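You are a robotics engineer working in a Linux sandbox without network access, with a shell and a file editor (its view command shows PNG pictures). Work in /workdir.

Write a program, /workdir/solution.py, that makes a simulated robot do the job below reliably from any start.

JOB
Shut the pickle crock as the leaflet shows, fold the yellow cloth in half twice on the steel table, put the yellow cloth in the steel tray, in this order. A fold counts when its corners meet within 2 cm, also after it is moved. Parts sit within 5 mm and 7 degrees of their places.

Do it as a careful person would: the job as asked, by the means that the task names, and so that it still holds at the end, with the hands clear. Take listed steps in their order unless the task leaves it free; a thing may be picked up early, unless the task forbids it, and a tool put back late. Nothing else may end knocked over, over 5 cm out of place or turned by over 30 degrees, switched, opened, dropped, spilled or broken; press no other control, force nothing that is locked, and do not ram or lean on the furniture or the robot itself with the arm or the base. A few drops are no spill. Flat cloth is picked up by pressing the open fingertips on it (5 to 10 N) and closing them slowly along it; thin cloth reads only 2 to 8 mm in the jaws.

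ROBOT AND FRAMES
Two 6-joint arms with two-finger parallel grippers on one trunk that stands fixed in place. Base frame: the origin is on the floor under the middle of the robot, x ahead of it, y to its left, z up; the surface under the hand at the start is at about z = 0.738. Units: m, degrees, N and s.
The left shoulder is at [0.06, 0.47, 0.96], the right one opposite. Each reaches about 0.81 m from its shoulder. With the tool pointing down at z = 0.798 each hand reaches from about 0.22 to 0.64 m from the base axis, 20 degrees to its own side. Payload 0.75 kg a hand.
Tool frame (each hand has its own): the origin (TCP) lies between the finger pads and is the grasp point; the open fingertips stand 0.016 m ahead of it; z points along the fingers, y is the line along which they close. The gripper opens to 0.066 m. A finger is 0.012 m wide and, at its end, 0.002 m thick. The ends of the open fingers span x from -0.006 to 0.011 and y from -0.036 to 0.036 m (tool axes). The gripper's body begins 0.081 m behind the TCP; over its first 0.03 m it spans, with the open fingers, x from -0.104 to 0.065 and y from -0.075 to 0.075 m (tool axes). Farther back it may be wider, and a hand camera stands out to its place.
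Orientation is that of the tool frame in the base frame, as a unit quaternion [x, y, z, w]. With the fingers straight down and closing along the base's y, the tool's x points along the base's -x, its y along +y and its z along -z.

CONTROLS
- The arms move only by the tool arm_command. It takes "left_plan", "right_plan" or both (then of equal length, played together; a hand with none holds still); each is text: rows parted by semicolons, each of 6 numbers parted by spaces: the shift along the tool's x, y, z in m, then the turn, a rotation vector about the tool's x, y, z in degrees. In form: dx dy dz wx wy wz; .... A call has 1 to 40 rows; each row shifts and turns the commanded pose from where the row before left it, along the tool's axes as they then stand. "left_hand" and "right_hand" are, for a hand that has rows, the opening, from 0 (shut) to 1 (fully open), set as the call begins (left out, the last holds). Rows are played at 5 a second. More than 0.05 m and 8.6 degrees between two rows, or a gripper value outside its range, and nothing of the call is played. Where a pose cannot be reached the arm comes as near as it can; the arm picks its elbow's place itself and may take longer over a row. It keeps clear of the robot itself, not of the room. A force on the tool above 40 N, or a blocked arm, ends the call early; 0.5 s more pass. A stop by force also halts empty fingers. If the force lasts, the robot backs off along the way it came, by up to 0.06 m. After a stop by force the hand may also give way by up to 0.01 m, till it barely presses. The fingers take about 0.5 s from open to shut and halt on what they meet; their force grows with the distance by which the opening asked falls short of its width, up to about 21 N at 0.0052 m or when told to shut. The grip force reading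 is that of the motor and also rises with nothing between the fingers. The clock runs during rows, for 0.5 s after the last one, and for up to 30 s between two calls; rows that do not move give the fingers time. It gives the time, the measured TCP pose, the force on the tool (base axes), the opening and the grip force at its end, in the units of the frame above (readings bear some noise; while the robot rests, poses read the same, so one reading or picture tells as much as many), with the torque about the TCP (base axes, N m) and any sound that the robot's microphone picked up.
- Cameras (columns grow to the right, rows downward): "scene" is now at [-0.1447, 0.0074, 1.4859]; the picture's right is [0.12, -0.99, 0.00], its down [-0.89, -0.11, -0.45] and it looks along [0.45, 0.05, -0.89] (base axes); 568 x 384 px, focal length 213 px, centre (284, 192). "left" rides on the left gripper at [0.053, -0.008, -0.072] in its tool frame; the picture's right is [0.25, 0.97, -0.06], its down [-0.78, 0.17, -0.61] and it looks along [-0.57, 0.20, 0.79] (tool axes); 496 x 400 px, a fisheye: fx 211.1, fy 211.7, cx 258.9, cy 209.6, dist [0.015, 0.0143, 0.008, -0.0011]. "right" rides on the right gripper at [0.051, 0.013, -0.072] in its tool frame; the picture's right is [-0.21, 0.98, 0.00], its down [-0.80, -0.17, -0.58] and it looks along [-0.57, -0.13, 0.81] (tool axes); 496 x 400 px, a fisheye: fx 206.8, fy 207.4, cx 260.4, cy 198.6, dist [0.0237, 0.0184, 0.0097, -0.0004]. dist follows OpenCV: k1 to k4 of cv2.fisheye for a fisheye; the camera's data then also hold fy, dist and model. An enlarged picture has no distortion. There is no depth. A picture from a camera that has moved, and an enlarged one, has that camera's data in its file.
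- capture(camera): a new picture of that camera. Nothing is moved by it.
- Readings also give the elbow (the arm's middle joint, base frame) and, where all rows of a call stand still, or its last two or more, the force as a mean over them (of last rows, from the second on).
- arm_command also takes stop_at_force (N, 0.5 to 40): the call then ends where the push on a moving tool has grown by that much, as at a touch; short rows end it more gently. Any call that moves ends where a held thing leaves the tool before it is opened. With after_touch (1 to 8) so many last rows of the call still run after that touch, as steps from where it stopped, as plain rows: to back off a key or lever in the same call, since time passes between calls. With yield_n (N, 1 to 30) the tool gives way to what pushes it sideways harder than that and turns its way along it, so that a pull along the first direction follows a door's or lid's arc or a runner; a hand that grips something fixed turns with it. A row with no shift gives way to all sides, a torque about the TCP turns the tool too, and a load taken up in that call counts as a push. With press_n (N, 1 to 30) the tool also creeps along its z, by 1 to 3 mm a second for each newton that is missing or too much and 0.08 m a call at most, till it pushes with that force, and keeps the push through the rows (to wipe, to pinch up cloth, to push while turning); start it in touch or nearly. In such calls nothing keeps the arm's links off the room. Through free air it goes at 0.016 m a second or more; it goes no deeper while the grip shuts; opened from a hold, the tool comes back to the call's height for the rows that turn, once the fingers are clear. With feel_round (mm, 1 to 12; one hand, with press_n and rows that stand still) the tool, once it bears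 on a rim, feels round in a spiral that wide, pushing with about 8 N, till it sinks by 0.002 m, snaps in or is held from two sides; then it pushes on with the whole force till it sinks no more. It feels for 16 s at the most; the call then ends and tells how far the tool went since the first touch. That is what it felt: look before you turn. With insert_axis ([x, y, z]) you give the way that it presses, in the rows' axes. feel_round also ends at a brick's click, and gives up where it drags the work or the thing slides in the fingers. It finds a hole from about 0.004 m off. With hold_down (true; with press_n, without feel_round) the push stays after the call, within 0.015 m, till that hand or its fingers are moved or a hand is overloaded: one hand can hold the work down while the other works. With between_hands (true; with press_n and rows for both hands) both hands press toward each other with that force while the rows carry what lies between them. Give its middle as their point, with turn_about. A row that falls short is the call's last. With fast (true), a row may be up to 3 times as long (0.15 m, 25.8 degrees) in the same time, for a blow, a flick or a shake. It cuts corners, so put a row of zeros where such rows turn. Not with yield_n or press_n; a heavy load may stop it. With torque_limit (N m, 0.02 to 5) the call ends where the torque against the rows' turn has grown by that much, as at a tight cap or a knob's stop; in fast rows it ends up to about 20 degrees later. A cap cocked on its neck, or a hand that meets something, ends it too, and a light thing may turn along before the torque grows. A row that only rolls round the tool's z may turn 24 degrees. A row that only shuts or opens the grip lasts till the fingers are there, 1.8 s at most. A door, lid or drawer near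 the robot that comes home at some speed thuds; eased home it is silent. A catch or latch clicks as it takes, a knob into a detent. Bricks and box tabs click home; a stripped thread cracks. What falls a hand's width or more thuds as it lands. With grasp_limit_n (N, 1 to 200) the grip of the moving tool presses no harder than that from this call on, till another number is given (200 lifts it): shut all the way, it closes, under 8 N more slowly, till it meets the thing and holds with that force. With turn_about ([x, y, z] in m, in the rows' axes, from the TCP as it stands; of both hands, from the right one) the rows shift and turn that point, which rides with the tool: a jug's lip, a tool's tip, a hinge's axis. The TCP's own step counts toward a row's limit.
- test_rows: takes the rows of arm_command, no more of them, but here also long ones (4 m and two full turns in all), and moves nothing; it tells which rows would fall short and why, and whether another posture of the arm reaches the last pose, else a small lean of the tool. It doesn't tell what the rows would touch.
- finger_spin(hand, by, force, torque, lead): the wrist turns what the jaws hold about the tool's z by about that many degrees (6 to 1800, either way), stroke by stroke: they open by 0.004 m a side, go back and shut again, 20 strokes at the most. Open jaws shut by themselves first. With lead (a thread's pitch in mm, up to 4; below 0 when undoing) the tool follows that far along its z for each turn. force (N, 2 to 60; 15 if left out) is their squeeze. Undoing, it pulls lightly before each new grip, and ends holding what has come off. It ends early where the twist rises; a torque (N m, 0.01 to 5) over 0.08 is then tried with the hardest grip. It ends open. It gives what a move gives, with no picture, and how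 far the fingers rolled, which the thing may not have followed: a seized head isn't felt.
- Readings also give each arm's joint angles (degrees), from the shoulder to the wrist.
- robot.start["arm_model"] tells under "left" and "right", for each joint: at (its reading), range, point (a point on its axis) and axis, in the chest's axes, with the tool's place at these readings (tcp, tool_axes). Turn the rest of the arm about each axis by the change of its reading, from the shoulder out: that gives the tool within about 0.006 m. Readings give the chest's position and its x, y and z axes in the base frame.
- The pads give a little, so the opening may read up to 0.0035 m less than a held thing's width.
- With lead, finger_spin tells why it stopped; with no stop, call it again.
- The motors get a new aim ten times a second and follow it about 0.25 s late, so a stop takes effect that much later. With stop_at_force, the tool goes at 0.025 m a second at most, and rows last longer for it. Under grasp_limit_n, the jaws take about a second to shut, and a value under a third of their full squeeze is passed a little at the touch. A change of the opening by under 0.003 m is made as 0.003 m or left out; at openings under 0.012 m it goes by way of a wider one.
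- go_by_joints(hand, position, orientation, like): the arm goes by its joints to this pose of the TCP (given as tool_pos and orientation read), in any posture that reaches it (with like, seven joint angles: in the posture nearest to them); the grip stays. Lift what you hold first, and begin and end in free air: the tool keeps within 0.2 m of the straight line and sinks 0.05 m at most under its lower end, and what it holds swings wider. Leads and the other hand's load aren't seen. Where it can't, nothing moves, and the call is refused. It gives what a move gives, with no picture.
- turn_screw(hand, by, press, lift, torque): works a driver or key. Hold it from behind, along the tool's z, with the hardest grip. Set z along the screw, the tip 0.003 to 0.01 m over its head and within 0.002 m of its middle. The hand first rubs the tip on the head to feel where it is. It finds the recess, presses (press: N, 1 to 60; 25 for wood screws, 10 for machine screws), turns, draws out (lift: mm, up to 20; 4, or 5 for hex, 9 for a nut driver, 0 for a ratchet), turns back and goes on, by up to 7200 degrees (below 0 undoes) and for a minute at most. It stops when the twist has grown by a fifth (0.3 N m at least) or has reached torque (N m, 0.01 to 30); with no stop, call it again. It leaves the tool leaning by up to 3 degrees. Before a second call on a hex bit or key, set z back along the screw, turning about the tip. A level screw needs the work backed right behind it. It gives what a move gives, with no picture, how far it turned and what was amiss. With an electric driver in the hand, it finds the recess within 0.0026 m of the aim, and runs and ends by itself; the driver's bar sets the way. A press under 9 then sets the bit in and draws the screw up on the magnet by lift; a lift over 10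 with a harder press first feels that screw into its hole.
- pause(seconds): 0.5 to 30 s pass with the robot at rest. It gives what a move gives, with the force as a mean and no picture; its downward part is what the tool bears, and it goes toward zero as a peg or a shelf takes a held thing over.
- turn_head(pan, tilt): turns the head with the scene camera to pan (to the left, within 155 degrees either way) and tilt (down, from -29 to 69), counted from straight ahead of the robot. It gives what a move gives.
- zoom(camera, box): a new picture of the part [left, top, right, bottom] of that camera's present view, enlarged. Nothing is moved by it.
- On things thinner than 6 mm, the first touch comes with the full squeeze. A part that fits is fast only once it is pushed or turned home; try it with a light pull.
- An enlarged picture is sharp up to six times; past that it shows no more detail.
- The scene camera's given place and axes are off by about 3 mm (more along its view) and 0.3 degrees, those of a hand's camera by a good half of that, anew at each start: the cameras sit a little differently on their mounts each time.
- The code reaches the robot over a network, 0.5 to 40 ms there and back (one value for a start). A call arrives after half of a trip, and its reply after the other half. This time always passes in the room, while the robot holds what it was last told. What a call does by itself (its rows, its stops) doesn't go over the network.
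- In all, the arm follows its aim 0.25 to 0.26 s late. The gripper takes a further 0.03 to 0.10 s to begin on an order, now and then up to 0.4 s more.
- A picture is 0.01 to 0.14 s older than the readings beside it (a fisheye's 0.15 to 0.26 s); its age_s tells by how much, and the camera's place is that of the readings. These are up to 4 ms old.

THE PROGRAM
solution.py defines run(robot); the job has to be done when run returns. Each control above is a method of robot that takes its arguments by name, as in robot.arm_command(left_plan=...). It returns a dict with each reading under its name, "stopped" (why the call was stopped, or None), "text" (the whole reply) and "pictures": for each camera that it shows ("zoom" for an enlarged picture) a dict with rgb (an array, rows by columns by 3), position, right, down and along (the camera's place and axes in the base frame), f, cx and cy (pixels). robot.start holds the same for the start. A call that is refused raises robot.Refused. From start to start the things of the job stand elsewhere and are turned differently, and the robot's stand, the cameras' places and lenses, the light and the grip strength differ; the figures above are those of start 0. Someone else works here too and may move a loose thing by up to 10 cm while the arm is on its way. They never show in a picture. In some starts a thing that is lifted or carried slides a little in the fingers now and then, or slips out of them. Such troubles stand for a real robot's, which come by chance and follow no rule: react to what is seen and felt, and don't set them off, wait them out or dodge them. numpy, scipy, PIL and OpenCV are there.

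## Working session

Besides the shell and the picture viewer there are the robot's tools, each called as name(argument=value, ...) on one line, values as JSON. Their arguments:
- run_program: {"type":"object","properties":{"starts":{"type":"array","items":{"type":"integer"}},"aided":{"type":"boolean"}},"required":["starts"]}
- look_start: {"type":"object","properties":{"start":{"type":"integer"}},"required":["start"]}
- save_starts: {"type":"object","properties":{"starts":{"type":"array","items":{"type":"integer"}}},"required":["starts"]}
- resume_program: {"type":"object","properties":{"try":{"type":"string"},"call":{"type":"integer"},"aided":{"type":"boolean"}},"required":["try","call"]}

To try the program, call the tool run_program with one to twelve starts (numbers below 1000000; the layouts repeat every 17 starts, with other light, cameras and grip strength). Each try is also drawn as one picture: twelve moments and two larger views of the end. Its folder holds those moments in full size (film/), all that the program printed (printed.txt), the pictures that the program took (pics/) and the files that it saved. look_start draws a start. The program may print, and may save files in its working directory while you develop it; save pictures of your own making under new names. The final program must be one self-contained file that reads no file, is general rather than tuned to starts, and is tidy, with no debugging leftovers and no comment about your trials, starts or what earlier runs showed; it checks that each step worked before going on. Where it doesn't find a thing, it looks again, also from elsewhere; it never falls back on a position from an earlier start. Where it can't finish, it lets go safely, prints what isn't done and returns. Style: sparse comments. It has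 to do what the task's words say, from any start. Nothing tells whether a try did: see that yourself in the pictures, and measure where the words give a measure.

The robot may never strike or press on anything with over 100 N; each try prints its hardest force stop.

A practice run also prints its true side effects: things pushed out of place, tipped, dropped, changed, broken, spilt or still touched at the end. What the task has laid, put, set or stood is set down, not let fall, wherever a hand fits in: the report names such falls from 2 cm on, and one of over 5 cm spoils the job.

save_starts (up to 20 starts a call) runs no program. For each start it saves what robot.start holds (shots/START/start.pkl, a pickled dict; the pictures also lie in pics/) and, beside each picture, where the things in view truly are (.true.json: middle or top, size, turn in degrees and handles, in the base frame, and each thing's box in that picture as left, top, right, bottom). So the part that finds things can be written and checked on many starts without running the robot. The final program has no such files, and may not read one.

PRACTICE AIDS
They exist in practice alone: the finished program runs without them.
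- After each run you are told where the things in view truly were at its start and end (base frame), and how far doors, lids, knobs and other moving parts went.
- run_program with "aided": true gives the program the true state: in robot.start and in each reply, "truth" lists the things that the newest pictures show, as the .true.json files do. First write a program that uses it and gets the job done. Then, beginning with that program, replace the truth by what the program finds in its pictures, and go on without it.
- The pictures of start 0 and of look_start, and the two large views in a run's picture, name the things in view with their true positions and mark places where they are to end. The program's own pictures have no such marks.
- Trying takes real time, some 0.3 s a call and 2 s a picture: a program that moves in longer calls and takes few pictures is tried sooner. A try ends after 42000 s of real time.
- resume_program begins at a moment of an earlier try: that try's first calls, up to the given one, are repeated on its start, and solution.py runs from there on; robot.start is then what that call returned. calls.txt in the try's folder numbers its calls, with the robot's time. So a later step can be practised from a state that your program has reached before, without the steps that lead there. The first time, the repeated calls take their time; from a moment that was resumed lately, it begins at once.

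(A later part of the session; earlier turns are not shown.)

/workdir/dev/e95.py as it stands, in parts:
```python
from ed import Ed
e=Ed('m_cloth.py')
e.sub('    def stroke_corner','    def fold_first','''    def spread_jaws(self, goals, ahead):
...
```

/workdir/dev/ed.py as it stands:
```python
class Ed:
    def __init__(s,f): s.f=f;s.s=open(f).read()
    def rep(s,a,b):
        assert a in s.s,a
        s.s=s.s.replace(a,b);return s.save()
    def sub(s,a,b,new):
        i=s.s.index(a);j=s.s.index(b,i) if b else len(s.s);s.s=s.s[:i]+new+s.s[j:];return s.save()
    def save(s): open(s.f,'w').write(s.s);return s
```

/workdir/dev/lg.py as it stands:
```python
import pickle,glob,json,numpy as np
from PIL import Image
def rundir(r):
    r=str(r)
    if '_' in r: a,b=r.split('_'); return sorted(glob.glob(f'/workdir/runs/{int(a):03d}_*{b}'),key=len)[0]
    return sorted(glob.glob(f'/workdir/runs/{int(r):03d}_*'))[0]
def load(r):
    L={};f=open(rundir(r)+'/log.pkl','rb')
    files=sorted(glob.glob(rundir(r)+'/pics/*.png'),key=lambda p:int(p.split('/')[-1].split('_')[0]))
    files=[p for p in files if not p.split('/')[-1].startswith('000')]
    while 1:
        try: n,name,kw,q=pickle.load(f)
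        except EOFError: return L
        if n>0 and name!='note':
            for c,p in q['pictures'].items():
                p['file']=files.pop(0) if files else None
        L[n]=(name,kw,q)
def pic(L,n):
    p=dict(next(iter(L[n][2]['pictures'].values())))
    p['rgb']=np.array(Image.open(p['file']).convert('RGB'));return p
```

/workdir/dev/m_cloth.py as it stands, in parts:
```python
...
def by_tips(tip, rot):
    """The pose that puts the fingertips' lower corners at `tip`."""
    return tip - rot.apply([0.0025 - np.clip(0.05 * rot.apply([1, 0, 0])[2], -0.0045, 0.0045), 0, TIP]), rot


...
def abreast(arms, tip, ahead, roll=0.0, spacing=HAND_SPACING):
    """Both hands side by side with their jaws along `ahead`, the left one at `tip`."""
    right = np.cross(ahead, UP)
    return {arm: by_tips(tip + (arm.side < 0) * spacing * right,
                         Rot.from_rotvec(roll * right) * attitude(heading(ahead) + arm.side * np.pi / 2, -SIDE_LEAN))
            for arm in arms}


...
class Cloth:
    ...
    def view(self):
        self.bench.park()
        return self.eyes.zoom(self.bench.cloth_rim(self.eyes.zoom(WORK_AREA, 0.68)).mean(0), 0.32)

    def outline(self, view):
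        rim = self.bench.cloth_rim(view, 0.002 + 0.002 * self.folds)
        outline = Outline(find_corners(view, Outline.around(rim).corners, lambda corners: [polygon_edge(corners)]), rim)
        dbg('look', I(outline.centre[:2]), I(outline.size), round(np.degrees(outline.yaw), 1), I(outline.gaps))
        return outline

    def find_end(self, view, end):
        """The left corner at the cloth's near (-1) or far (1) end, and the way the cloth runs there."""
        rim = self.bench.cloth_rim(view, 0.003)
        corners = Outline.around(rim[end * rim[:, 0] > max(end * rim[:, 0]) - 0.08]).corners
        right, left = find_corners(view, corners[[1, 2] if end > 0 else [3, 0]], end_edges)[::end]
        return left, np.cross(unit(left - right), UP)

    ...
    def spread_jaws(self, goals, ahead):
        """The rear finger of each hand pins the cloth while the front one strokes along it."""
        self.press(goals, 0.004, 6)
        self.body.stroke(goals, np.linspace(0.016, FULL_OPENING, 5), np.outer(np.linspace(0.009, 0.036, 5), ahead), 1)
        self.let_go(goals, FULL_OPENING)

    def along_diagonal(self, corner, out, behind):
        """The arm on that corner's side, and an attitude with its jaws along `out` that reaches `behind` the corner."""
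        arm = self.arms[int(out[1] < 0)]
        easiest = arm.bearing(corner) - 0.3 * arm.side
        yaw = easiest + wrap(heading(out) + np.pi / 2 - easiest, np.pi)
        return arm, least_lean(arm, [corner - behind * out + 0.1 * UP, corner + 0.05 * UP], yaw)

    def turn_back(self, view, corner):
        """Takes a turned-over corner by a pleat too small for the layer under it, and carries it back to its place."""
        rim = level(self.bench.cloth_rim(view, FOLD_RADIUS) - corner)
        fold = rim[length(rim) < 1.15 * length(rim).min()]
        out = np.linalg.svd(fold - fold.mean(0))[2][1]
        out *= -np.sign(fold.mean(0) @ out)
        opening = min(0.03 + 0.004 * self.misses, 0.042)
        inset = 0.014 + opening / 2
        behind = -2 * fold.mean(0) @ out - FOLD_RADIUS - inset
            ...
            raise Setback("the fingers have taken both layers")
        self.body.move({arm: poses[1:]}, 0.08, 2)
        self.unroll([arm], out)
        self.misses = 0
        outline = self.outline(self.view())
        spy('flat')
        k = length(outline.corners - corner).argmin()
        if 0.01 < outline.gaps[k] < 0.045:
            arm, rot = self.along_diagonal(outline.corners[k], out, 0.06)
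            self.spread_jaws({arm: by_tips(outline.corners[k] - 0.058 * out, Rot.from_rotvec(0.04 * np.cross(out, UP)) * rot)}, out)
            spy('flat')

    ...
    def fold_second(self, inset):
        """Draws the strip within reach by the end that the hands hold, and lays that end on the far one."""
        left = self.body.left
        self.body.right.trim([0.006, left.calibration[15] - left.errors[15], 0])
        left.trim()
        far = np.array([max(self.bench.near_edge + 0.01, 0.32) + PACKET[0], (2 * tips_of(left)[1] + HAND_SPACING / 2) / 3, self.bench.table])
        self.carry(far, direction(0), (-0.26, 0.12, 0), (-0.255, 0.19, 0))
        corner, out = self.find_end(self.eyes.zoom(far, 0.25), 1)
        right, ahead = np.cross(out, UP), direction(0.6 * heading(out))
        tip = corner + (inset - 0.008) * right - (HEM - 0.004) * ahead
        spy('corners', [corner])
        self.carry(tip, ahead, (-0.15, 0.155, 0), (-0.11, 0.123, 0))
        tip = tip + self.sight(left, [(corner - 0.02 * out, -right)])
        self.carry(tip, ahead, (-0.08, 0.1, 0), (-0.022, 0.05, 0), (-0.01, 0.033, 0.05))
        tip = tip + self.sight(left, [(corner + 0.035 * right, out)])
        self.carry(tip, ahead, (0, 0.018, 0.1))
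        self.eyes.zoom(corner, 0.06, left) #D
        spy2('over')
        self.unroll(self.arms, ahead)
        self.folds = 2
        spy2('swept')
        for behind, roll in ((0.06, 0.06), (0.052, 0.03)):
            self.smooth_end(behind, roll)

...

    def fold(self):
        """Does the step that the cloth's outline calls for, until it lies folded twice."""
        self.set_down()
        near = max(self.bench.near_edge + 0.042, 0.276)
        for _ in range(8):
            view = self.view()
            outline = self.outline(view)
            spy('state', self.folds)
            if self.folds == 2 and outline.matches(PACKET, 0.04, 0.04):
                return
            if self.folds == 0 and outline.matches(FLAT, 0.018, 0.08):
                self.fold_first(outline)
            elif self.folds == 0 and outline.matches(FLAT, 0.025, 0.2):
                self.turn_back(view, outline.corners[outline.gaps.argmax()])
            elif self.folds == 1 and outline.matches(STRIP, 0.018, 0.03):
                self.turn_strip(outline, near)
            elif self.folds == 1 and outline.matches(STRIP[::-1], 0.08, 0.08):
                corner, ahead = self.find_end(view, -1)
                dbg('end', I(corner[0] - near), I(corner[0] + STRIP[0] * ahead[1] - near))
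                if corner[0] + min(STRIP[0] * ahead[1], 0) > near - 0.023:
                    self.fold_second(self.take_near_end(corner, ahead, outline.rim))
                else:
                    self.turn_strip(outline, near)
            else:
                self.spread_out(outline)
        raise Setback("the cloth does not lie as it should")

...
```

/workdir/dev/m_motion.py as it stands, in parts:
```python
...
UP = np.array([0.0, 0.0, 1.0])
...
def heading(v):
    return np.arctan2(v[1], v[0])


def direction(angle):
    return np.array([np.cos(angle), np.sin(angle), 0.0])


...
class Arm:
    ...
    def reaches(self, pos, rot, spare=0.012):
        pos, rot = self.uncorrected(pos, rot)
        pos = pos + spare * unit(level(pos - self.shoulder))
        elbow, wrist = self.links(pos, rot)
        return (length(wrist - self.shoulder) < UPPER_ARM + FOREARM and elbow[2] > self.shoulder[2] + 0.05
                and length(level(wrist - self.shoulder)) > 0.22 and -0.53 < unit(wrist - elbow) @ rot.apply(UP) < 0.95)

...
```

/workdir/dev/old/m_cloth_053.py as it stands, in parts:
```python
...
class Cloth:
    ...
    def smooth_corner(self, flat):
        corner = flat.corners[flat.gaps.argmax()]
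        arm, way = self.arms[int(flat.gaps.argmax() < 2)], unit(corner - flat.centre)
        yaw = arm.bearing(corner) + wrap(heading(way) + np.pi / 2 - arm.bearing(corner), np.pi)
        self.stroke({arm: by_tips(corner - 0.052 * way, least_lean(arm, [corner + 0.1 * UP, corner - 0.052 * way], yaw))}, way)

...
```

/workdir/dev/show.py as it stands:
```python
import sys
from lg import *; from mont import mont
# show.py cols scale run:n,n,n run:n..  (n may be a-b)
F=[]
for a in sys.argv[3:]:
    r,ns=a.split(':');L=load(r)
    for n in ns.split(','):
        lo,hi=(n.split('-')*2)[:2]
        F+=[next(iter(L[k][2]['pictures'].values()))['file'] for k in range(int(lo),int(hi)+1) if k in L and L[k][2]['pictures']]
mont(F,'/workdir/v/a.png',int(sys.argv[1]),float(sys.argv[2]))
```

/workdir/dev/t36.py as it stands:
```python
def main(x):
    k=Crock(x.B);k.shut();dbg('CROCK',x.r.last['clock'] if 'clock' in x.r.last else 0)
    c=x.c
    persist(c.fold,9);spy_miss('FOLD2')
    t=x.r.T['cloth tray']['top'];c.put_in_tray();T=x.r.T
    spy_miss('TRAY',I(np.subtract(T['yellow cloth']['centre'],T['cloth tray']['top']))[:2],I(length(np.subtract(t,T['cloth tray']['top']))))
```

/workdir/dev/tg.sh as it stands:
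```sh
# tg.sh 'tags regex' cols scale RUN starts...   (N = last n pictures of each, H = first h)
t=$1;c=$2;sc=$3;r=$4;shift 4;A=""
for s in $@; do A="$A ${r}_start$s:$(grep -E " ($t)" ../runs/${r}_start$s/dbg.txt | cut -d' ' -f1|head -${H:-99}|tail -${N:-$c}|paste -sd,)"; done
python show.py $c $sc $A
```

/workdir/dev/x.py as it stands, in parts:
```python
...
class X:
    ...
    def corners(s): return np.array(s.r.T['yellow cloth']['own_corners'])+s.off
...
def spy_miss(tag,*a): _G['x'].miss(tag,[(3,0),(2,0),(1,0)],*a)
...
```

resume_program(try="089_start14", call=330, aided=true)

```text
start 14: the program ran to its end; ended at 547 s after 35 calls; force stops 0; side effects: none; picture: runs/092_start14/film.png
truly, at the start (base frame, m): wooden disc middle [0.376, 0.424, 0.762], turned -57.0 degrees; stone ring middle [0.636, 0.227, 0.742], turned 176.0 degrees; stone ring middle [0.467, 0.24, 0.75], turned 176.0 degrees; crock lid middle [0.315, 0.282, 0.762], turned -93.0 degrees; yellow cloth middle [0.383, -0.01, 0.734], its own corners [[0.251, 0.197, 0.734], [0.22, -0.198, 0.738], [0.517, -0.218, 0.734], [0.545, 0.178, 0.735]], 100% lying open; steel table top [0.558, -0.02, 0.734], turned -93.0 degrees; cloth tray top [0.372, -0.345, 0.737], turned -84.0 degrees; pickle crock middle [0.527, 0.359, 0.791], turned -93.0 degrees; crock work board middle [0.422, 0.323, 0.737], turned -93.0 degrees; steel tray middle [0.372, -0.345, 0.744], turned -84.0 degrees; pickle crock leaflet middle [0.743, -0.065, 0.866], turned -84.0 degrees
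truly, at the end (base frame, m): crock lid middle [0.527, 0.359, 0.854], turned -69.0 degrees; yellow cloth middle [0.431, 0.01, 0.737], its own corners [[0.518, 0.085, 0.737], [0.516, 0.088, 0.738], [0.512, 0.088, 0.741], [0.521, 0.082, 0.734]], 25% lying open; steel table top [0.558, -0.02, 0.734], turned -93.0 degrees; cloth tray top [0.372, -0.345, 0.737], turned -84.0 degrees; crock work board middle [0.422, 0.323, 0.737], turned -93.0 degrees; pickle crock middle [0.527, 0.359, 0.791], turned -93.0 degrees; pickle crock leaflet middle [0.743, -0.065, 0.866], turned -84.0 degrees; steel tray middle [0.372, -0.345, 0.744], turned -84.0 degrees; spice stand leaflet middle [0.723, 0.194, 0.526], turned -93.0 degrees
```

```bash
cd /workdir/dev && ls -d ../runs/09*; for d in ../runs/09*; do cat $d/dbg.txt; done
```

```text
../runs/090_start10
../runs/091_start5
../runs/092_start14
8 close [ 2 -3] [-12   1] [-5  5] [ 3 10 15  1] 0.26 max 15 20
25 close [ 2 -3] [-11   1] [-6  4] [ 3 10 15  1] 0.26 max 14 20
39 close [ 2 -3] [-12   0] [-6  4] [ 3 10 15  1] 0.26 max 14 20
8 close [ 3 -5] [-14  -1] [-2  2] [ 3 11 13  1] 0.26 max 17 21
22 close [ 3 -4] [-9  3] [-3  3] [ 3 11 13  1] 0.26 max 14 18
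34 close [ 3 -4] [-9  3] [-2  2] [ 3 11 13  1] 0.26 max 14 18
8 close [ 2 -3] [-9  2] [-4  4] [3 5 7 1] 0.25 max 12 13
24 close [ 3 -3] [-6  4] [-2  3] [4 5 8 1] 0.26 max 11 13
35 close [ 3 -3] [-6  3] [-2  3] [4 5 8 1] 0.25 max 11 13
```

```bash
cd /workdir/dev && python show.py 3 0.6 090_start10:8,25,39 091_start5:8,22,34 092_start14:8,24,35
```

```text
(no output)
```

View /workdir/v/a.png

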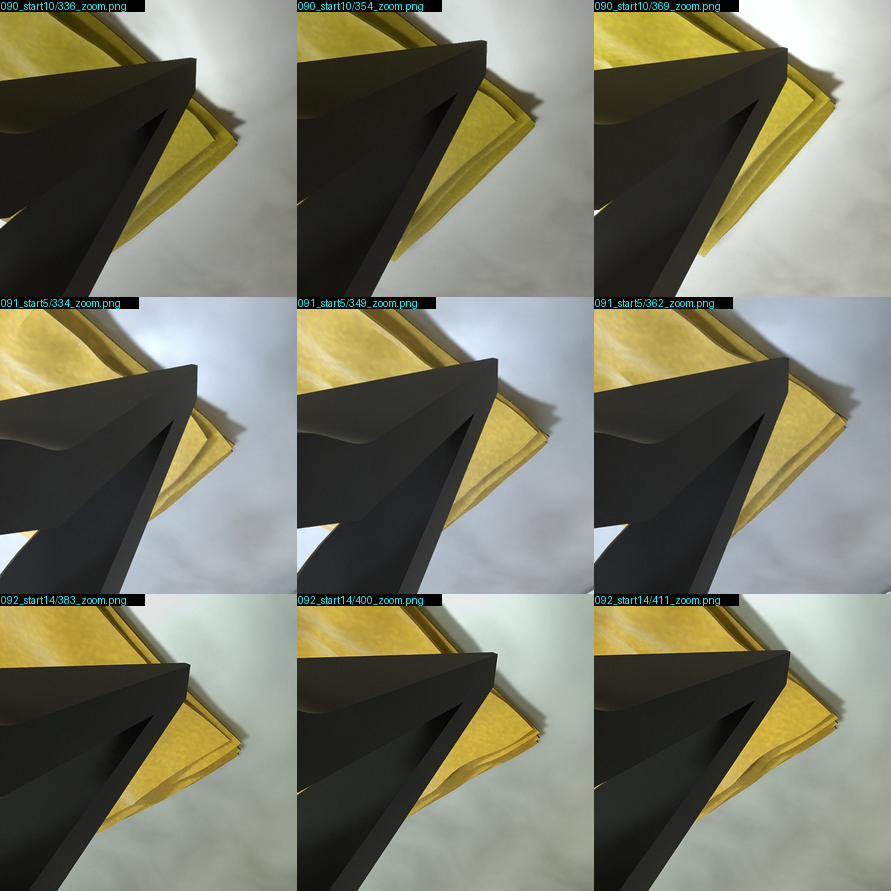

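```bash
cd /workdir/dev && python - <<'E'
from ed import Ed
e=Ed('m_cloth.py')
e.rep("""            arm, rot = self.along_diagonal(outline.corners[k], out, 0.06)
            self.spread_jaws({arm: by_tips(outline.corners[k] - 0.058 * out, Rot.from_rotvec(0.04 * np.cross(out, UP)) * rot)}, out)
""","""            self.smooth_corner(outline.corners[k], out)
""")
e.rep("""    def turn_back(self""","""    def smooth_corner(self, corner, out):
        arm, rot = self.along_diagonal(corner, out, 0.06)
        pos, rot = by_tips(corner - 0.057 * out, Rot.from_rotvec(0.04 * np.cross(out, UP)) * rot)
        if arm.reaches(pos + 0.035 * out + 0.03 * UP, rot):
            self.spread_jaws({arm: (pos, rot)}, out)

    def turn_back(self""")
e.sub("        for behind, roll in ((0.06, 0.06)","    def fold(self)",'''        self.smooth_end()

    def smooth_end(self):
        """Strokes the pinched end flat, first with both hands abreast and then toward the free corners."""
        corner, ahead = self.find_end(self.view(), 1)
        ahead = direction(np.clip(heading(ahead), -0.08, 0.08))
        tip = corner + 0.022 * np.cross(ahead, UP) - 0.06 * ahead
        ends = abreast(self.arms, tip + 0.035 * ahead + 0.03 * UP, ahead, 0.06)
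        arms = [arm for arm in self.arms if arm.reaches(*ends[arm])]
        if arms:
            self.spread_jaws(abreast(arms, tip, ahead, 0.06), ahead)
        spy_miss('iron', len(arms))
        corner, ahead = self.find_end(self.view(), 1)
        self.smooth_corner(corner, direction(heading(ahead) + np.pi / 4))

''')
E
./mk t36.py
```

```text
(no output)
```

run_program(starts=[1,18,35,52,69,2,19,36,53,70], aided=true)

```text
start 1: the program ran to its end; ended at 613 s after 425 calls; force stops 0; side effects: none; picture: runs/093_start1/film.png
truly, at the start (base frame, m): wooden disc middle [0.422, 0.33, 0.776], turned -90.0 degrees; stone ring middle [0.445, 0.195, 0.764], turned -114.0 degrees; stone ring middle [0.554, 0.188, 0.764], turned -104.0 degrees; crock lid middle [0.342, 0.228, 0.776], turned -90.0 degrees; yellow cloth middle [0.468, -0.052, 0.749], its own corners [[0.306, 0.135, 0.748], [0.509, -0.113, 0.749], [0.602, -0.261, 0.748], [0.603, 0.138, 0.749]], 84% lying open; steel table top [0.6, -0.061, 0.747], turned -90.0 degrees; cloth tray top [0.442, -0.417, 0.751], turned -91.0 degrees; crock work board middle [0.446, 0.274, 0.751], turned -90.0 degrees; pickle crock middle [0.549, 0.316, 0.805], turned -90.0 degrees; steel tray middle [0.442, -0.417, 0.758], turned -91.0 degrees
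truly, at the end (base frame, m): crock lid middle [0.55, 0.315, 0.868], turned -67.0 degrees; yellow cloth middle [0.417, 0.037, 0.756], its own corners [[0.494, 0.107, 0.75], [0.527, 0.109, 0.748], [0.493, 0.1, 0.766], [0.494, 0.104, 0.748]], 27% lying open; steel table top [0.6, -0.061, 0.747], turned -90.0 degrees; cloth tray top [0.442, -0.417, 0.751], turned -91.0 degrees; steel tray middle [0.442, -0.417, 0.758], turned -91.0 degrees; pickle crock middle [0.549, 0.316, 0.805], turned -90.0 degrees; crock work board middle [0.446, 0.274, 0.751], turned -90.0 degrees
Trying again: the fingers have taken both layers
Trying again: the cloth has bunched in the fingers
Trying again: the cloth lies too bunched up for two hands
Trying again: the cloth lies too bunched up for two hands
Trying again: the cloth lies too bunched up for two hands
Trying again: the cloth lies too bunched up for two hands
Trying again: the cloth lies too bunched up for two hands
Trying again: the cloth lies too bunched up for two hands

start 18: the program ran to its end; ended at 667 s after 453 calls; force stops 0; side effects: none; picture: runs/093_start18/film.png
truly, at the start (base frame, m): wooden disc middle [0.422, 0.33, 0.776], turned -90.0 degrees; stone ring middle [0.445, 0.195, 0.764], turned -114.0 degrees; stone ring middle [0.554, 0.188, 0.764], turned -104.0 degrees; crock lid middle [0.342, 0.228, 0.776], turned -90.0 degrees; yellow cloth middle [0.468, -0.052, 0.749], its own corners [[0.306, 0.135, 0.748], [0.509, -0.113, 0.749], [0.602, -0.261, 0.748], [0.603, 0.138, 0.749]], 84% lying open; steel table top [0.6, -0.061, 0.747], turned -90.0 degrees; cloth tray top [0.442, -0.417, 0.751], turned -91.0 degrees; crock work board middle [0.446, 0.274, 0.751], turned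 -90.0 degrees; pickle crock middle [0.549, 0.316, 0.805], turned -90.0 degrees; steel tray middle [0.442, -0.417, 0.758], turned -91.0 degrees
truly, at the end (base frame, m): crock lid middle [0.55, 0.314, 0.868], turned -67.0 degrees; yellow cloth middle [0.444, -0.428, 0.757], its own corners [[0.54, -0.363, 0.754], [0.538, -0.366, 0.756], [0.535, -0.357, 0.766], [0.541, -0.362, 0.752]], 25% lying open; steel table top [0.6, -0.061, 0.747], turned -90.0 degrees; cloth tray top [0.442, -0.417, 0.751], turned -91.0 degrees; steel tray middle [0.442, -0.417, 0.758], turned -91.0 degrees; pickle crock middle [0.549, 0.315, 0.805], turned -90.0 degrees; crock work board middle [0.446, 0.274, 0.751], turned -90.0 degrees
Trying again: the wooden disc does not go in

start 35: the program ran to its end; ended at 607 s after 398 calls; force stops 0; side effects: none; picture: runs/093_start35/film.png
truly, at the start (base frame, m): wooden disc middle [0.422, 0.33, 0.776], turned -90.0 degrees; stone ring middle [0.445, 0.195, 0.764], turned -114.0 degrees; stone ring middle [0.554, 0.188, 0.764], turned -104.0 degrees; crock lid middle [0.342, 0.228, 0.776], turned -90.0 degrees; yellow cloth middle [0.468, -0.052, 0.749], its own corners [[0.306, 0.135, 0.748], [0.509, -0.113, 0.749], [0.602, -0.261, 0.748], [0.603, 0.138, 0.749]], 84% lying open; steel table top [0.6, -0.061, 0.747], turned -90.0 degrees; cloth tray top [0.442, -0.417, 0.751], turned -91.0 degrees; crock work board middle [0.446, 0.275, 0.751], turned -90.0 degrees; pickle crock middle [0.549, 0.316, 0.805], turned -90.0 degrees
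truly, at the end (base frame, m): crock lid middle [0.55, 0.315, 0.868], turned -66.0 degrees; yellow cloth middle [0.451, -0.413, 0.759], its own corners [[0.549, -0.353, 0.754], [0.539, -0.349, 0.754], [0.543, -0.347, 0.767], [0.544, -0.35, 0.752]], 26% lying open; steel table top [0.6, -0.061, 0.747], turned -90.0 degrees; cloth tray top [0.442, -0.417, 0.751], turned -91.0 degrees; steel tray middle [0.442, -0.417, 0.758], turned -91.0 degrees; pickle crock middle [0.549, 0.316, 0.805], turned -90.0 degrees; crock work board middle [0.446, 0.275, 0.751], turned -90.0 degrees
Trying again: the stone ring is not well in the fingers
Trying again: the fingers have taken both layers

start 52: the program ran to its end; ended at 703 s after 476 calls; force stops 0; side effects: none; picture: runs/093_start52/film.png
truly, at the start (base frame, m): wooden disc middle [0.422, 0.33, 0.776], turned -90.0 degrees; stone ring middle [0.445, 0.195, 0.764], turned -114.0 degrees; stone ring middle [0.554, 0.188, 0.764], turned -104.0 degrees; crock lid middle [0.342, 0.228, 0.776], turned -90.0 degrees; yellow cloth middle [0.468, -0.052, 0.749], its own corners [[0.306, 0.135, 0.748], [0.509, -0.113, 0.749], [0.602, -0.261, 0.748], [0.603, 0.138, 0.749]], 84% lying open; steel table top [0.6, -0.061, 0.747], turned -90.0 degrees; cloth tray top [0.442, -0.417, 0.751], turned -91.0 degrees; crock work board middle [0.446, 0.274, 0.751], turned -90.0 degrees; pickle crock middle [0.549, 0.316, 0.805], turned -90.0 degrees; steel tray middle [0.442, -0.417, 0.758], turned -91.0 degrees
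truly, at the end (base frame, m): crock lid middle [0.551, 0.315, 0.868], turned -67.0 degrees; yellow cloth middle [0.441, -0.415, 0.759], its own corners [[0.532, -0.344, 0.754], [0.513, -0.322, 0.752], [0.506, -0.32, 0.767], [0.533, -0.347, 0.752]], 26% lying open; steel table top [0.6, -0.061, 0.747], turned -90.0 degrees; cloth tray top [0.442, -0.417, 0.751], turned -91.0 degrees; steel tray middle [0.442, -0.417, 0.758], turned -91.0 degrees; pickle crock middle [0.549, 0.316, 0.805], turned -90.0 degrees; crock work board middle [0.446, 0.274, 0.751], turned -90.0 degrees
Trying again: the cloth has bunched in the fingers
Trying again: the cloth has bunched in the fingers

start 69: the program ran to its end; ended at 541 s after 368 calls; force stops 0; side effects: none; picture: runs/093_start69/film.png
truly, at the start (base frame, m): wooden disc middle [0.422, 0.33, 0.776], turned -90.0 degrees; stone ring middle [0.445, 0.195, 0.764], turned -114.0 degrees; stone ring middle [0.554, 0.188, 0.764], turned -104.0 degrees; crock lid middle [0.342, 0.228, 0.776], turned -90.0 degrees; yellow cloth middle [0.468, -0.052, 0.749], its own corners [[0.306, 0.135, 0.748], [0.509, -0.113, 0.749], [0.602, -0.261, 0.748], [0.603, 0.138, 0.749]], 84% lying open; steel table top [0.6, -0.061, 0.747], turned -90.0 degrees; cloth tray top [0.442, -0.417, 0.751], turned -91.0 degrees; crock work board middle [0.446, 0.274, 0.751], turned -90.0 degrees; pickle crock middle [0.549, 0.316, 0.805], turned -90.0 degrees
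truly, at the end (base frame, m): crock lid middle [0.551, 0.317, 0.868], turned -66.0 degrees; yellow cloth middle [0.452, -0.433, 0.758], its own corners [[0.553, -0.365, 0.752], [0.553, -0.366, 0.754], [0.533, -0.362, 0.765], [0.549, -0.395, 0.752]], 25% lying open; steel table top [0.6, -0.061, 0.747], turned -90.0 degrees; cloth tray top [0.442, -0.417, 0.751], turned -91.0 degrees; steel tray middle [0.442, -0.417, 0.758], turned -91.0 degrees; pickle crock middle [0.55, 0.317, 0.805], turned -89.0 degrees; crock work board middle [0.446, 0.274, 0.751], turned -90.0 degrees

start 2: the program ran to its end; ended at 675 s after 449 calls; force stops 0; side effects: none; picture: runs/093_start2/film.png
truly, at the start (base frame, m): wooden disc middle [0.351, 0.365, 0.764], turned -114.0 degrees; stone ring middle [0.422, 0.167, 0.752], turned -15.0 degrees; stone ring middle [0.685, 0.168, 0.744], turned 126.0 degrees; crock lid middle [0.323, 0.223, 0.764], turned -92.0 degrees; yellow cloth middle [0.417, -0.063, 0.739], its own corners [[0.287, 0.134, 0.737], [0.271, -0.264, 0.74], [0.393, -0.135, 0.738], [0.582, 0.124, 0.737]], 87% lying open; steel table top [0.57, -0.075, 0.736], turned -92.0 degrees; cloth tray top [0.421, -0.4, 0.74], turned -85.0 degrees; pickle crock middle [0.533, 0.304, 0.793], turned -92.0 degrees; crock work board middle [0.429, 0.266, 0.74], turned -92.0 degrees
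truly, at the end (base frame, m): crock lid middle [0.534, 0.302, 0.856], turned -68.0 degrees; yellow cloth middle [0.417, -0.404, 0.747], its own corners [[0.494, -0.329, 0.742], [0.512, -0.326, 0.745], [0.502, -0.325, 0.75], [0.487, -0.313, 0.743]], 26% lying open; steel table top [0.57, -0.075, 0.736], turned -92.0 degrees; cloth tray top [0.421, -0.4, 0.74], turned -85.0 degrees; steel tray middle [0.421, -0.4, 0.747], turned -85.0 degrees; pickle crock middle [0.533, 0.304, 0.793], turned -92.0 degrees; crock work board middle [0.429, 0.266, 0.74], turned -92.0 degrees
truly, parts that move: light switch rocker turns from -7 (shut) to 7 (open) degrees: 7 at the start, 7 to 7 on the way, 7 at the end
Trying again: the fingers have missed the cloth

start 19: the program ran to its end; ended at 697 s after 471 calls; force stops 0; side effects: none; picture: runs/093_start19/film.png
truly, at the start (base frame, m): wooden disc middle [0.351, 0.365, 0.764], turned -114.0 degrees; stone ring middle [0.422, 0.167, 0.752], turned -15.0 degrees; stone ring middle [0.685, 0.167, 0.744], turned 126.0 degrees; crock lid middle [0.323, 0.223, 0.764], turned -92.0 degrees; yellow cloth middle [0.417, -0.063, 0.739], its own corners [[0.287, 0.134, 0.737], [0.271, -0.264, 0.74], [0.393, -0.135, 0.738], [0.582, 0.124, 0.737]], 87% lying open; steel table top [0.57, -0.075, 0.736], turned -92.0 degrees; cloth tray top [0.421, -0.4, 0.74], turned -85.0 degrees; crock work board middle [0.429, 0.266, 0.74], turned -92.0 degrees; pickle crock middle [0.533, 0.303, 0.793], turned -92.0 degrees
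truly, at the end (base frame, m): crock lid middle [0.534, 0.302, 0.856], turned -68.0 degrees; yellow cloth middle [0.433, -0.404, 0.748], its own corners [[0.545, -0.364, 0.742], [0.543, -0.352, 0.753], [0.527, -0.358, 0.758], [0.54, -0.365, 0.741]], 25% lying open; steel table top [0.57, -0.075, 0.736], turned -92.0 degrees; cloth tray top [0.421, -0.4, 0.74], turned -85.0 degrees; steel tray middle [0.421, -0.4, 0.747], turned -85.0 degrees; pickle crock middle [0.533, 0.303, 0.793], turned -92.0 degrees; crock work board middle [0.429, 0.266, 0.74], turned -92.0 degrees
truly, parts that move: light switch rocker turns from -7 (shut) to 7 (open) degrees: 7 at the start, 7 to 7 on the way, 7 at the end
Trying again: the fingers have missed the cloth
Trying again: the fingers have taken both layers
Trying again: the lower layer is not in the fingers

start 36: the program ran to its end; ended at 730 s after 486 calls; force stops 0; side effects: none; picture: runs/093_start36/film.png
truly, at the start (base frame, m): wooden disc middle [0.351, 0.365, 0.764], turned -114.0 degrees; stone ring middle [0.422, 0.167, 0.752], turned -15.0 degrees; stone ring middle [0.685, 0.168, 0.744], turned 126.0 degrees; crock lid middle [0.323, 0.223, 0.764], turned -92.0 degrees; yellow cloth middle [0.417, -0.063, 0.739], its own corners [[0.287, 0.134, 0.737], [0.271, -0.264, 0.74], [0.393, -0.135, 0.738], [0.582, 0.124, 0.737]], 87% lying open; steel table top [0.57, -0.075, 0.736], turned -92.0 degrees; cloth tray top [0.421, -0.4, 0.74], turned -85.0 degrees; pickle crock middle [0.533, 0.304, 0.793], turned -92.0 degrees; crock work board middle [0.429, 0.266, 0.74], turned -92.0 degrees; steel tray middle [0.421, -0.4, 0.747], turned -85.0 degrees; pickle crock leaflet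 middle [0.706, -0.128, 0.869], turned -88.0 degrees
truly, at the end (base frame, m): crock lid middle [0.534, 0.304, 0.856], turned -68.0 degrees; yellow cloth middle [0.429, -0.402, 0.745], its own corners [[0.517, -0.333, 0.743], [0.516, -0.323, 0.748], [0.511, -0.324, 0.751], [0.519, -0.323, 0.741]], 25% lying open; steel table top [0.57, -0.075, 0.736], turned -92.0 degrees; cloth tray top [0.421, -0.4, 0.74], turned -85.0 degrees; steel tray middle [0.421, -0.4, 0.747], turned -85.0 degrees; pickle crock middle [0.533, 0.304, 0.793], turned -92.0 degrees; crock work board middle [0.429, 0.266, 0.74], turned -92.0 degrees
truly, parts that move: light switch rocker turns from -7 (shut) to 7 (open) degrees: 7 at the start, 7 to 7 on the way, 7 at the end
Trying again: the fingers have missed the cloth
Trying again: the cloth has bunched in the fingers

start 53: the program ran to its end; ended at 501 s after 318 calls; force stops 0; side effects: none; picture: runs/093_start53/film.png
truly, at the start (base frame, m): wooden disc middle [0.351, 0.365, 0.764], turned -114.0 degrees; stone ring middle [0.422, 0.167, 0.752], turned -15.0 degrees; stone ring middle [0.685, 0.168, 0.744], turned 126.0 degrees; crock lid middle [0.323, 0.223, 0.764], turned -92.0 degrees; yellow cloth middle [0.417, -0.063, 0.739], its own corners [[0.287, 0.134, 0.737], [0.271, -0.264, 0.74], [0.393, -0.135, 0.738], [0.582, 0.124, 0.737]], 87% lying open; steel table top [0.57, -0.075, 0.736], turned -92.0 degrees; cloth tray top [0.421, -0.4, 0.74], turned -85.0 degrees; crock work board middle [0.429, 0.266, 0.74], turned -92.0 degrees; pickle crock middle [0.533, 0.304, 0.793], turned -92.0 degrees; steel tray middle [0.421, -0.4, 0.747], turned -85.0 degrees; pickle crock leaflet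 middle [0.706, -0.128, 0.869], turned -88.0 degrees
truly, at the end (base frame, m): crock lid middle [0.534, 0.303, 0.856], turned -68.0 degrees; yellow cloth middle [0.422, -0.064, 0.737], its own corners [[0.287, 0.131, 0.737], [0.271, -0.252, 0.738], [0.533, -0.249, 0.755], [0.582, 0.12, 0.737]], 92% lying open; steel table top [0.57, -0.075, 0.736], turned -92.0 degrees; cloth tray top [0.421, -0.4, 0.74], turned -85.0 degrees; pickle crock leaflet middle [0.706, -0.128, 0.869], turned -88.0 degrees; steel tray middle [0.421, -0.4, 0.747], turned -85.0 degrees; crock work board middle [0.429, 0.266, 0.74], turned -92.0 degrees; pickle crock middle [0.533, 0.304, 0.793], turned -92.0 degrees
truly, parts that move: light switch rocker turns from -7 (shut) to 7 (open) degrees: 7 at the start, 7 to 7 on the way, 7 at the end
Trying again: the stone ring has moved
Trying again: the fingers have missed the cloth
Trying again: the fingers have taken both layers
Trying again: the fingers have taken both layers
Trying again: a pose is out of reach
Trying again: a pose is out of reach
Trying again: a pose is out of reach
Trying again: a pose is out of reach
Trying again: a pose is out of reach

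start 70: the program ran to its end; ended at 645 s after 425 calls; force stops 0; side effects: none; picture: runs/093_start70/film.png
truly, at the start (base frame, m): wooden disc middle [0.351, 0.365, 0.764], turned -114.0 degrees; stone ring middle [0.422, 0.167, 0.752], turned -15.0 degrees; stone ring middle [0.685, 0.168, 0.744], turned 126.0 degrees; crock lid middle [0.323, 0.223, 0.764], turned -92.0 degrees; yellow cloth middle [0.417, -0.063, 0.739], its own corners [[0.287, 0.134, 0.737], [0.271, -0.264, 0.74], [0.393, -0.135, 0.738], [0.582, 0.124, 0.737]], 87% lying open; steel table top [0.57, -0.075, 0.736], turned -92.0 degrees; cloth tray top [0.421, -0.4, 0.74], turned -85.0 degrees; crock work board middle [0.429, 0.266, 0.74], turned -92.0 degrees; pickle crock middle [0.533, 0.304, 0.793], turned -92.0 degrees
truly, at the end (base frame, m): crock lid middle [0.534, 0.302, 0.856], turned -66.0 degrees; yellow cloth middle [0.427, -0.403, 0.746], its own corners [[0.501, -0.319, 0.743], [0.518, -0.34, 0.749], [0.495, -0.316, 0.754], [0.509, -0.31, 0.741]], 25% lying open; steel table top [0.57, -0.075, 0.736], turned -92.0 degrees; cloth tray top [0.421, -0.4, 0.74], turned -85.0 degrees; steel tray middle [0.421, -0.4, 0.747], turned -85.0 degrees; pickle crock middle [0.533, 0.304, 0.793], turned -92.0 degrees; crock work board middle [0.429, 0.266, 0.74], turned -92.0 degrees
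```

```bash
cd /workdir/dev && ./d3 093 1 18 35 52 69 2 19 36 53 70
```

```text
== 1 flap [513 -117] [510 -122] pinch [2.1] [11] dragged 33 
  162 SETBACK the fingers have taken both layers flap [503 -112] [486 -151] pinch [2.] [9] dragged -6 flat [294 94 1] [293 -23 2] [264 -415 1] [-7 -377 16] flat [293 93 1] [293 -23 2] [263 -416 1] [-22 -391 14] pinch [2. 1.8] [3 16] strip [0 -4 1] [-398 9 1] [-390 12 15] c [-1 10] trim [-11 15] [2 0] pinch [10.7 1.7] [15 15] 
  300 SETBACK the cloth has bunched in the fingers strip [0 -3 1] [-391 10 4] [-385 17 19] c [1 14] trim [-9 4] [-2 0] pinch [3.8 1.7] [16 17] lifted [0 17 2] [2 6 17] c [8 -3] seen [0 3] 1 seen [4 0] 1 
  358 over [-28 -27 20] swept [-19 -5 23] [24 -4 1] iron [0 -3] [0 -6] [31 1] [3 1 17 1] 0.27 max 32 36 2 
  401 SETBACK the cloth lies too bunched up for two hands 
  405 SETBACK the cloth lies too bunched up for two hands 
  409 SETBACK the cloth lies too bunched up for two hands 
  413 SETBACK the cloth lies too bunched up for two hands 
  417 SETBACK the cloth lies too bunched up for two hands 
  421 SETBACK the cloth lies too bunched up for two hands spread_out:1172 < fold:1361 < persist:40 < main:1485 < run:1463 Setback('the cloth lies too bunched up for two hands')
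== 18 flap [513 -107] [510 -112] pinch [1.9] [7] dragged 3 flat [296 111 1] [293 -24 1] [261 -418 1] [47 -336 8] pinch [1.9 1.9] [1 10] strip [2 -3 1] [-394 -33 1] [-382 -34 14] c [-1 6] trim [-13 5] [1 0] pinch [4. 4.4] [13 17] lifted [0 13 0] [2 3 20] c [3 -7] seen [-1 8] 1 seen [11 1] 1 
  335 over [-37 -19 16] swept [-23 5 24] [-4 -2 6] iron [0 -3] [-10 8] [-5 2] [3 3 14 1] 0.26 max 15 20 2 
  378 FOLD2 [0 -2] [-9 10] [-4 6] [3 4 13 1] 0.26 max 15 19 trim [0 2] pinch [8.2] [9] out -10 0.68 
  453 TRAY [1 1] [-5 6] [-2 -3] [7 9 19 5] 0.25 max 9 16 [2 -11] 0
== 35 flap [509 -100] [508 -107] pinch [2.2] [7] dragged 33 
  169 SETBACK the fingers have taken both layers flap [489 -111] [485 -132] pinch [1.8] [11] dragged 1 flat [291 110 1] [292 -34 1] [253 -417 1] [-4 -371 20] pinch [1.9 1.9] [7 11] strip [-1 -9 1] [-397 15 1] [-372 -4 23] c [-2 10] trim [-8 9] [3 0] pinch [3.8 2.9] [23 17] lifted [-6 10 -5] [3 3 20] c [3 2] seen [0 -2] 1 seen [4 1] 1 
  297 over [-39 -14 20] swept [-19 12 22] [-7 7 1] iron [-1 -8] [-14 14] [-11 6] [3 1 16 1] 0.27 max 26 30 2 
  340 FOLD2 [-1 -8] [-11 16] [-11 7] [3 1 14 1] 0.27 max 26 29 trim [0 0] pinch [7.5] [12] out -16 0.48 
  398 TRAY [-5 3] [-6 6] [-10 4] [7 7 20 5] 0.26 max 11 16 [9 4] 0
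== 52 flap [508 -101] [507 -107] pinch [1.9] [9] dragged 2 flat [292 115 1] [293 -21 1] [263 -416 1] [-16 -383 19] flat [292 115 1] [293 -21 1] [263 -416 1] [-24 -391 10] pinch [2.2 1.9] [7 11] strip [1 -7 1] [-397 9 1] [-392 6 13] c [-2 1] trim [-9 1] [4 0] pinch [10. 10.4] [17 15] 
  276 SETBACK the cloth has bunched in the fingers strip [1 -7 1] [-389 9 2] [-388 1 19] c [-3 3] trim [-8 2] [15 1] pinch [11.8 2.2] [20 15] 
  317 SETBACK the cloth has bunched in the fingers strip [1 -6 1] [-388 5 2] [-386 -1 19] c [-10 3] trim [-14 23] [12 1] pinch [3. 12.2] [18 17] lifted [-14 17 0] [17 13 28] c [-3 -16] seen [-2 23] 1 seen [8 1] 1 
  370 over [-43 -19 17] swept [-27 36 21] [-14 28 1] iron [0 -4] [-22 35] [-15 32] [3 1 14 1] 0.28 max 45 47 2 
  414 FOLD2 [1 -4] [-22 36] [-14 32] [3 1 15 1] 0.28 max 46 48 trim [0 1] pinch [3.] [10] out -4 0.57 
  476 TRAY [1 -3] [-26 24] [-19 22] [7 5 20 5] 0.26 max 38 41 [-1 2] 0
== 69 flap [509 -107] [510 -111] pinch [1.8] [7] dragged 5 flat [295 112 1] [293 -23 2] [262 -418 1] [50 -337 4] pinch [1.8 1.8] [12 13] strip [-42 -28 1] [-392 -3 1] [-387 -5 14] c [-2 5] trim [-6 3] [1 0] pinch [3.4 4.7] [18 13] lifted [-1 14 -4] [-1 0 15] c [16 1] seen [0 -1] 1 seen [-3 0] 1 
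  262 over [-42 -19 22] swept [-28 5 20] [-1 -8 7] iron [-36 -33] [-15 7] [2 -5] [1 3 11 1] 0.26 max 49 49 2 
  305 FOLD2 [-37 -33] [-13 7] [4 0] [1 3 11 1] 0.26 max 53 53 out 199 0.66 trim [0 1] pinch [3.9] [9] out -11 0.67 
  368 TRAY [-4 -30] [-20 3] [0 -1] [5 7 18 5] 0.25 max 37 39 [10 -16] 0
== 2 flap [401 -130] [389 -137] pinch [0.] [12] 
  185 SETBACK the fingers have missed the cloth flap [400 -133] [393 -143] pinch [1.9] [13] dragged 1 flat [282 122 1] [295 5 1] [265 -358 32] [4 -397 6] flat [282 124 1] [295 3 1] [285 -381 9] [3 -397 6] pinch [1.9 1.9] [2 13] strip [-1 -1 27] [-344 -15 1] [-351 -2 7] c [-4 13] trim [-5 4] [9 1] pinch [2.2 4.4] [20 18] lifted [-4 10 3] [-13 15 9] c [9 2] seen [0 -3] 1 seen [2 0] 1 
  344 over [-31 -22 18] swept [-16 -1 8] [10 6 17] iron [1 -1] [5 2] [16 9] [2 7 9 1] 0.27 max 18 19 2 
  389 FOLD2 [2 -1] [4 7] [16 11] [2 5 10 1] 0.27 max 19 20 out 200 0.72 trim [0 2] pinch [5.6] [14] out -17 0.9 
  449 TRAY [-7 16] [8 4] [18 3] [6 9 14 7] 0.26 max 28 28 [-4 -4] 0
== 19 flap [407 -128] [397 -136] pinch [0.] [17] 
  172 SETBACK the fingers have missed the cloth flap [411 -123] [403 -139] pinch [2.4] [14] 
  198 SETBACK the fingers have taken both layers flap [411 -118] [412 -145] pinch [1.8] [14] dragged -5 flat [287 125 1] [294 2 1] [275 -384 13] [-1 -395 6] pinch [1.8 1.8] [10 17] strip [-1 -9 1] [-336 -18 1] [-344 -2 4] c [2 1] trim [-1 1] [8 0] pinch [2.1 3.2] [19 22] lifted [-39 -33 -42] [-2 16 2] 
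  313 SETBACK the lower layer is not in the fingers strip [-2 -9 1] [-343 -36 1] [-346 -14 2] c [4 2] trim [1 0] [9 0] pinch [2.4 3.2] [20 26] lifted [-18 -3 6] [-9 21 8] c [6 1] seen [0 -1] 1 seen [2 0] 1 
  366 over [-39 -21 16] swept [-31 -20 24] [-9 4 19] iron [4 -8] [-17 -14] [-1 4] [3 15 22 1] 0.26 max 24 30 2 
  411 FOLD2 [3 -8] [-17 -9] [0 4] [3 14 20 1] 0.26 max 21 28 out 196 0.58 trim [0 0] pinch [3.8] [19] out -5 0.88 
  471 TRAY [-5 -1] [-18 6] [-2 12] [6 17 22 5] 0.25 max 19 25 [12 -4] 0
== 36 flap [394 -128] [382 -132] pinch [0.] [13] 
  176 SETBACK the fingers have missed the cloth flap [392 -133] [388 -135] pinch [2.2] [13] dragged 1 flat [276 127 1] [294 2 1] [254 -362 24] [0 -394 5] flat [276 127 1] [294 3 1] [283 -377 8] [4 -396 5] pinch [1.9 1.9] [2 13] strip [0 -5 4] [-315 -55 1] [-320 -42 6] c [-3 12] trim [1 2] [6 0] pinch [7.9 4.] [10 18] 
  318 SETBACK the cloth has bunched in the fingers strip [1 -5 4] [-307 -54 1] [-312 -48 7] c [-3 7] trim [0 0] [2 0] pinch [4.5 2.2] [13 15] lifted [-2 17 0] [-11 20 8] c [-2 -16] seen [-2 16] 1 seen [0 0] 1 
  366 over [-44 -22 18] swept [-18 1 24] [1 10 15] iron [1 -1] [-4 3] [3 11] [3 6 13 1] 0.26 max 12 14 2 
  411 FOLD2 [1 -1] [-3 5] [2 10] [2 7 11 1] 0.26 max 11 13 out 196 0.73 trim [0 4] pinch [3.6] [14] out -21 0.67 
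  486 TRAY [2 10] [-6 9] [-1 10] [7 12 15 5] 0.25 max 11 13 [8 -2] 0
== 53 flap [404 -128] [392 -134] pinch [0.] [12] 
  189 SETBACK the fingers have missed the cloth flap [394 -139] [400 -140] pinch [2.3] [12] 
  216 SETBACK the fingers have taken both layers flap [382 -128] [392 -149] pinch [2.5] [16] 
  244 SETBACK the fingers have taken both layers flap [380 -115] [380 -145] pinch [1.6] [13] dragged -1 flat [286 132 1] [295 -11 1] [246 -380 19] [-16 -383 2] flap [536 -246] [532 -248] 
  293 STOP ['left hand out of reach, approached as far as the arm can: row 17 (row 17: the arm is stretched; short by 0.009 m and 1.0 degrees)'] 
  293 SETBACK a pose is out of reach flap [536 -245] [532 -248] 
  298 STOP ['left hand out of reach, approached as far as the arm can: row 17 (row 17: the arm is stretched; short by 0.024 m and 3.0 degrees)'] 
  298 SETBACK a pose is out of reach flap [535 -244] [532 -248] 
  303 STOP ['left hand out of reach, approached as far as the arm can: row 17 (row 17: the arm is stretched; short by 0.023 m and 3.0 degrees)'] 
  303 SETBACK a pose is out of reach flap [535 -245] [532 -248] 
  308 STOP ['left hand out of reach, approached as far as the arm can: row 17 (row 17: the arm is stretched; short by 0.022 m and 3.0 degrees)'] 
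  308 SETBACK a pose is out of reach flap [536 -245] [532 -248] 
  313 STOP ['left hand out of reach, approached as far as the arm can: row 17 (row 17: the arm is stretched; short by 0.025 m and 3.0 degrees)'] 
  313 SETBACK a pose is out of reach flap [535 -247] [532 -248] 
  318 STOP ['left hand out of reach, approached as far as the arm can: row 17 (row 17: the arm is stretched; short by 0.008 m and 1.0 degrees)'] send:202 < play:221 < move:224 < hover:1063 < press:1075 < pinch:1106 < turn_back:1217 < fold:1350 < persist:40 < main:1485 < run:1463 Setback('a pose is out of reach')
== 70 flap [402 -132] [392 -137] pinch [1.5] [8] dragged 4 flat [291 112 1] [293 3 1] [248 -344 24] [10 -396 2] flat [291 112 1] [293 3 1] [296 -374 3] [13 -398 2] pinch [1.8 1.8] [9 11] strip [6 -8 1] [-329 -23 1] [-336 -47 4] c [-7 -1] trim [-1 2] [6 1] pinch [3.3 3.6] [14 15] lifted [0 25 3] [-4 4 5] c [1 6] seen [0 -2] 1 seen [3 0] 1 
  324 over [-30 -27 17] swept [-15 0 19] [1 -21 23] iron [8 -5] [-7 2] [13 -18] [3 10 15 1] 0.26 max 28 29 2 
  368 FOLD2 [8 -6] [-3 3] [13 -19] [3 8 12 1] 0.26 max 27 27 trim [0 2] pinch [6.] [13] out -15 0.97 
  425 TRAY [8 9] [-6 3] [17 -21] [7 13 18 5] 0.25 max 33 34 [6 -3] 0
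```

```bash
cd /workdir/dev; H=5 N=5 sh tg.sh 'state' 5 0.55 093 1 52 69 2 19 70
```

```text
(no output)
```

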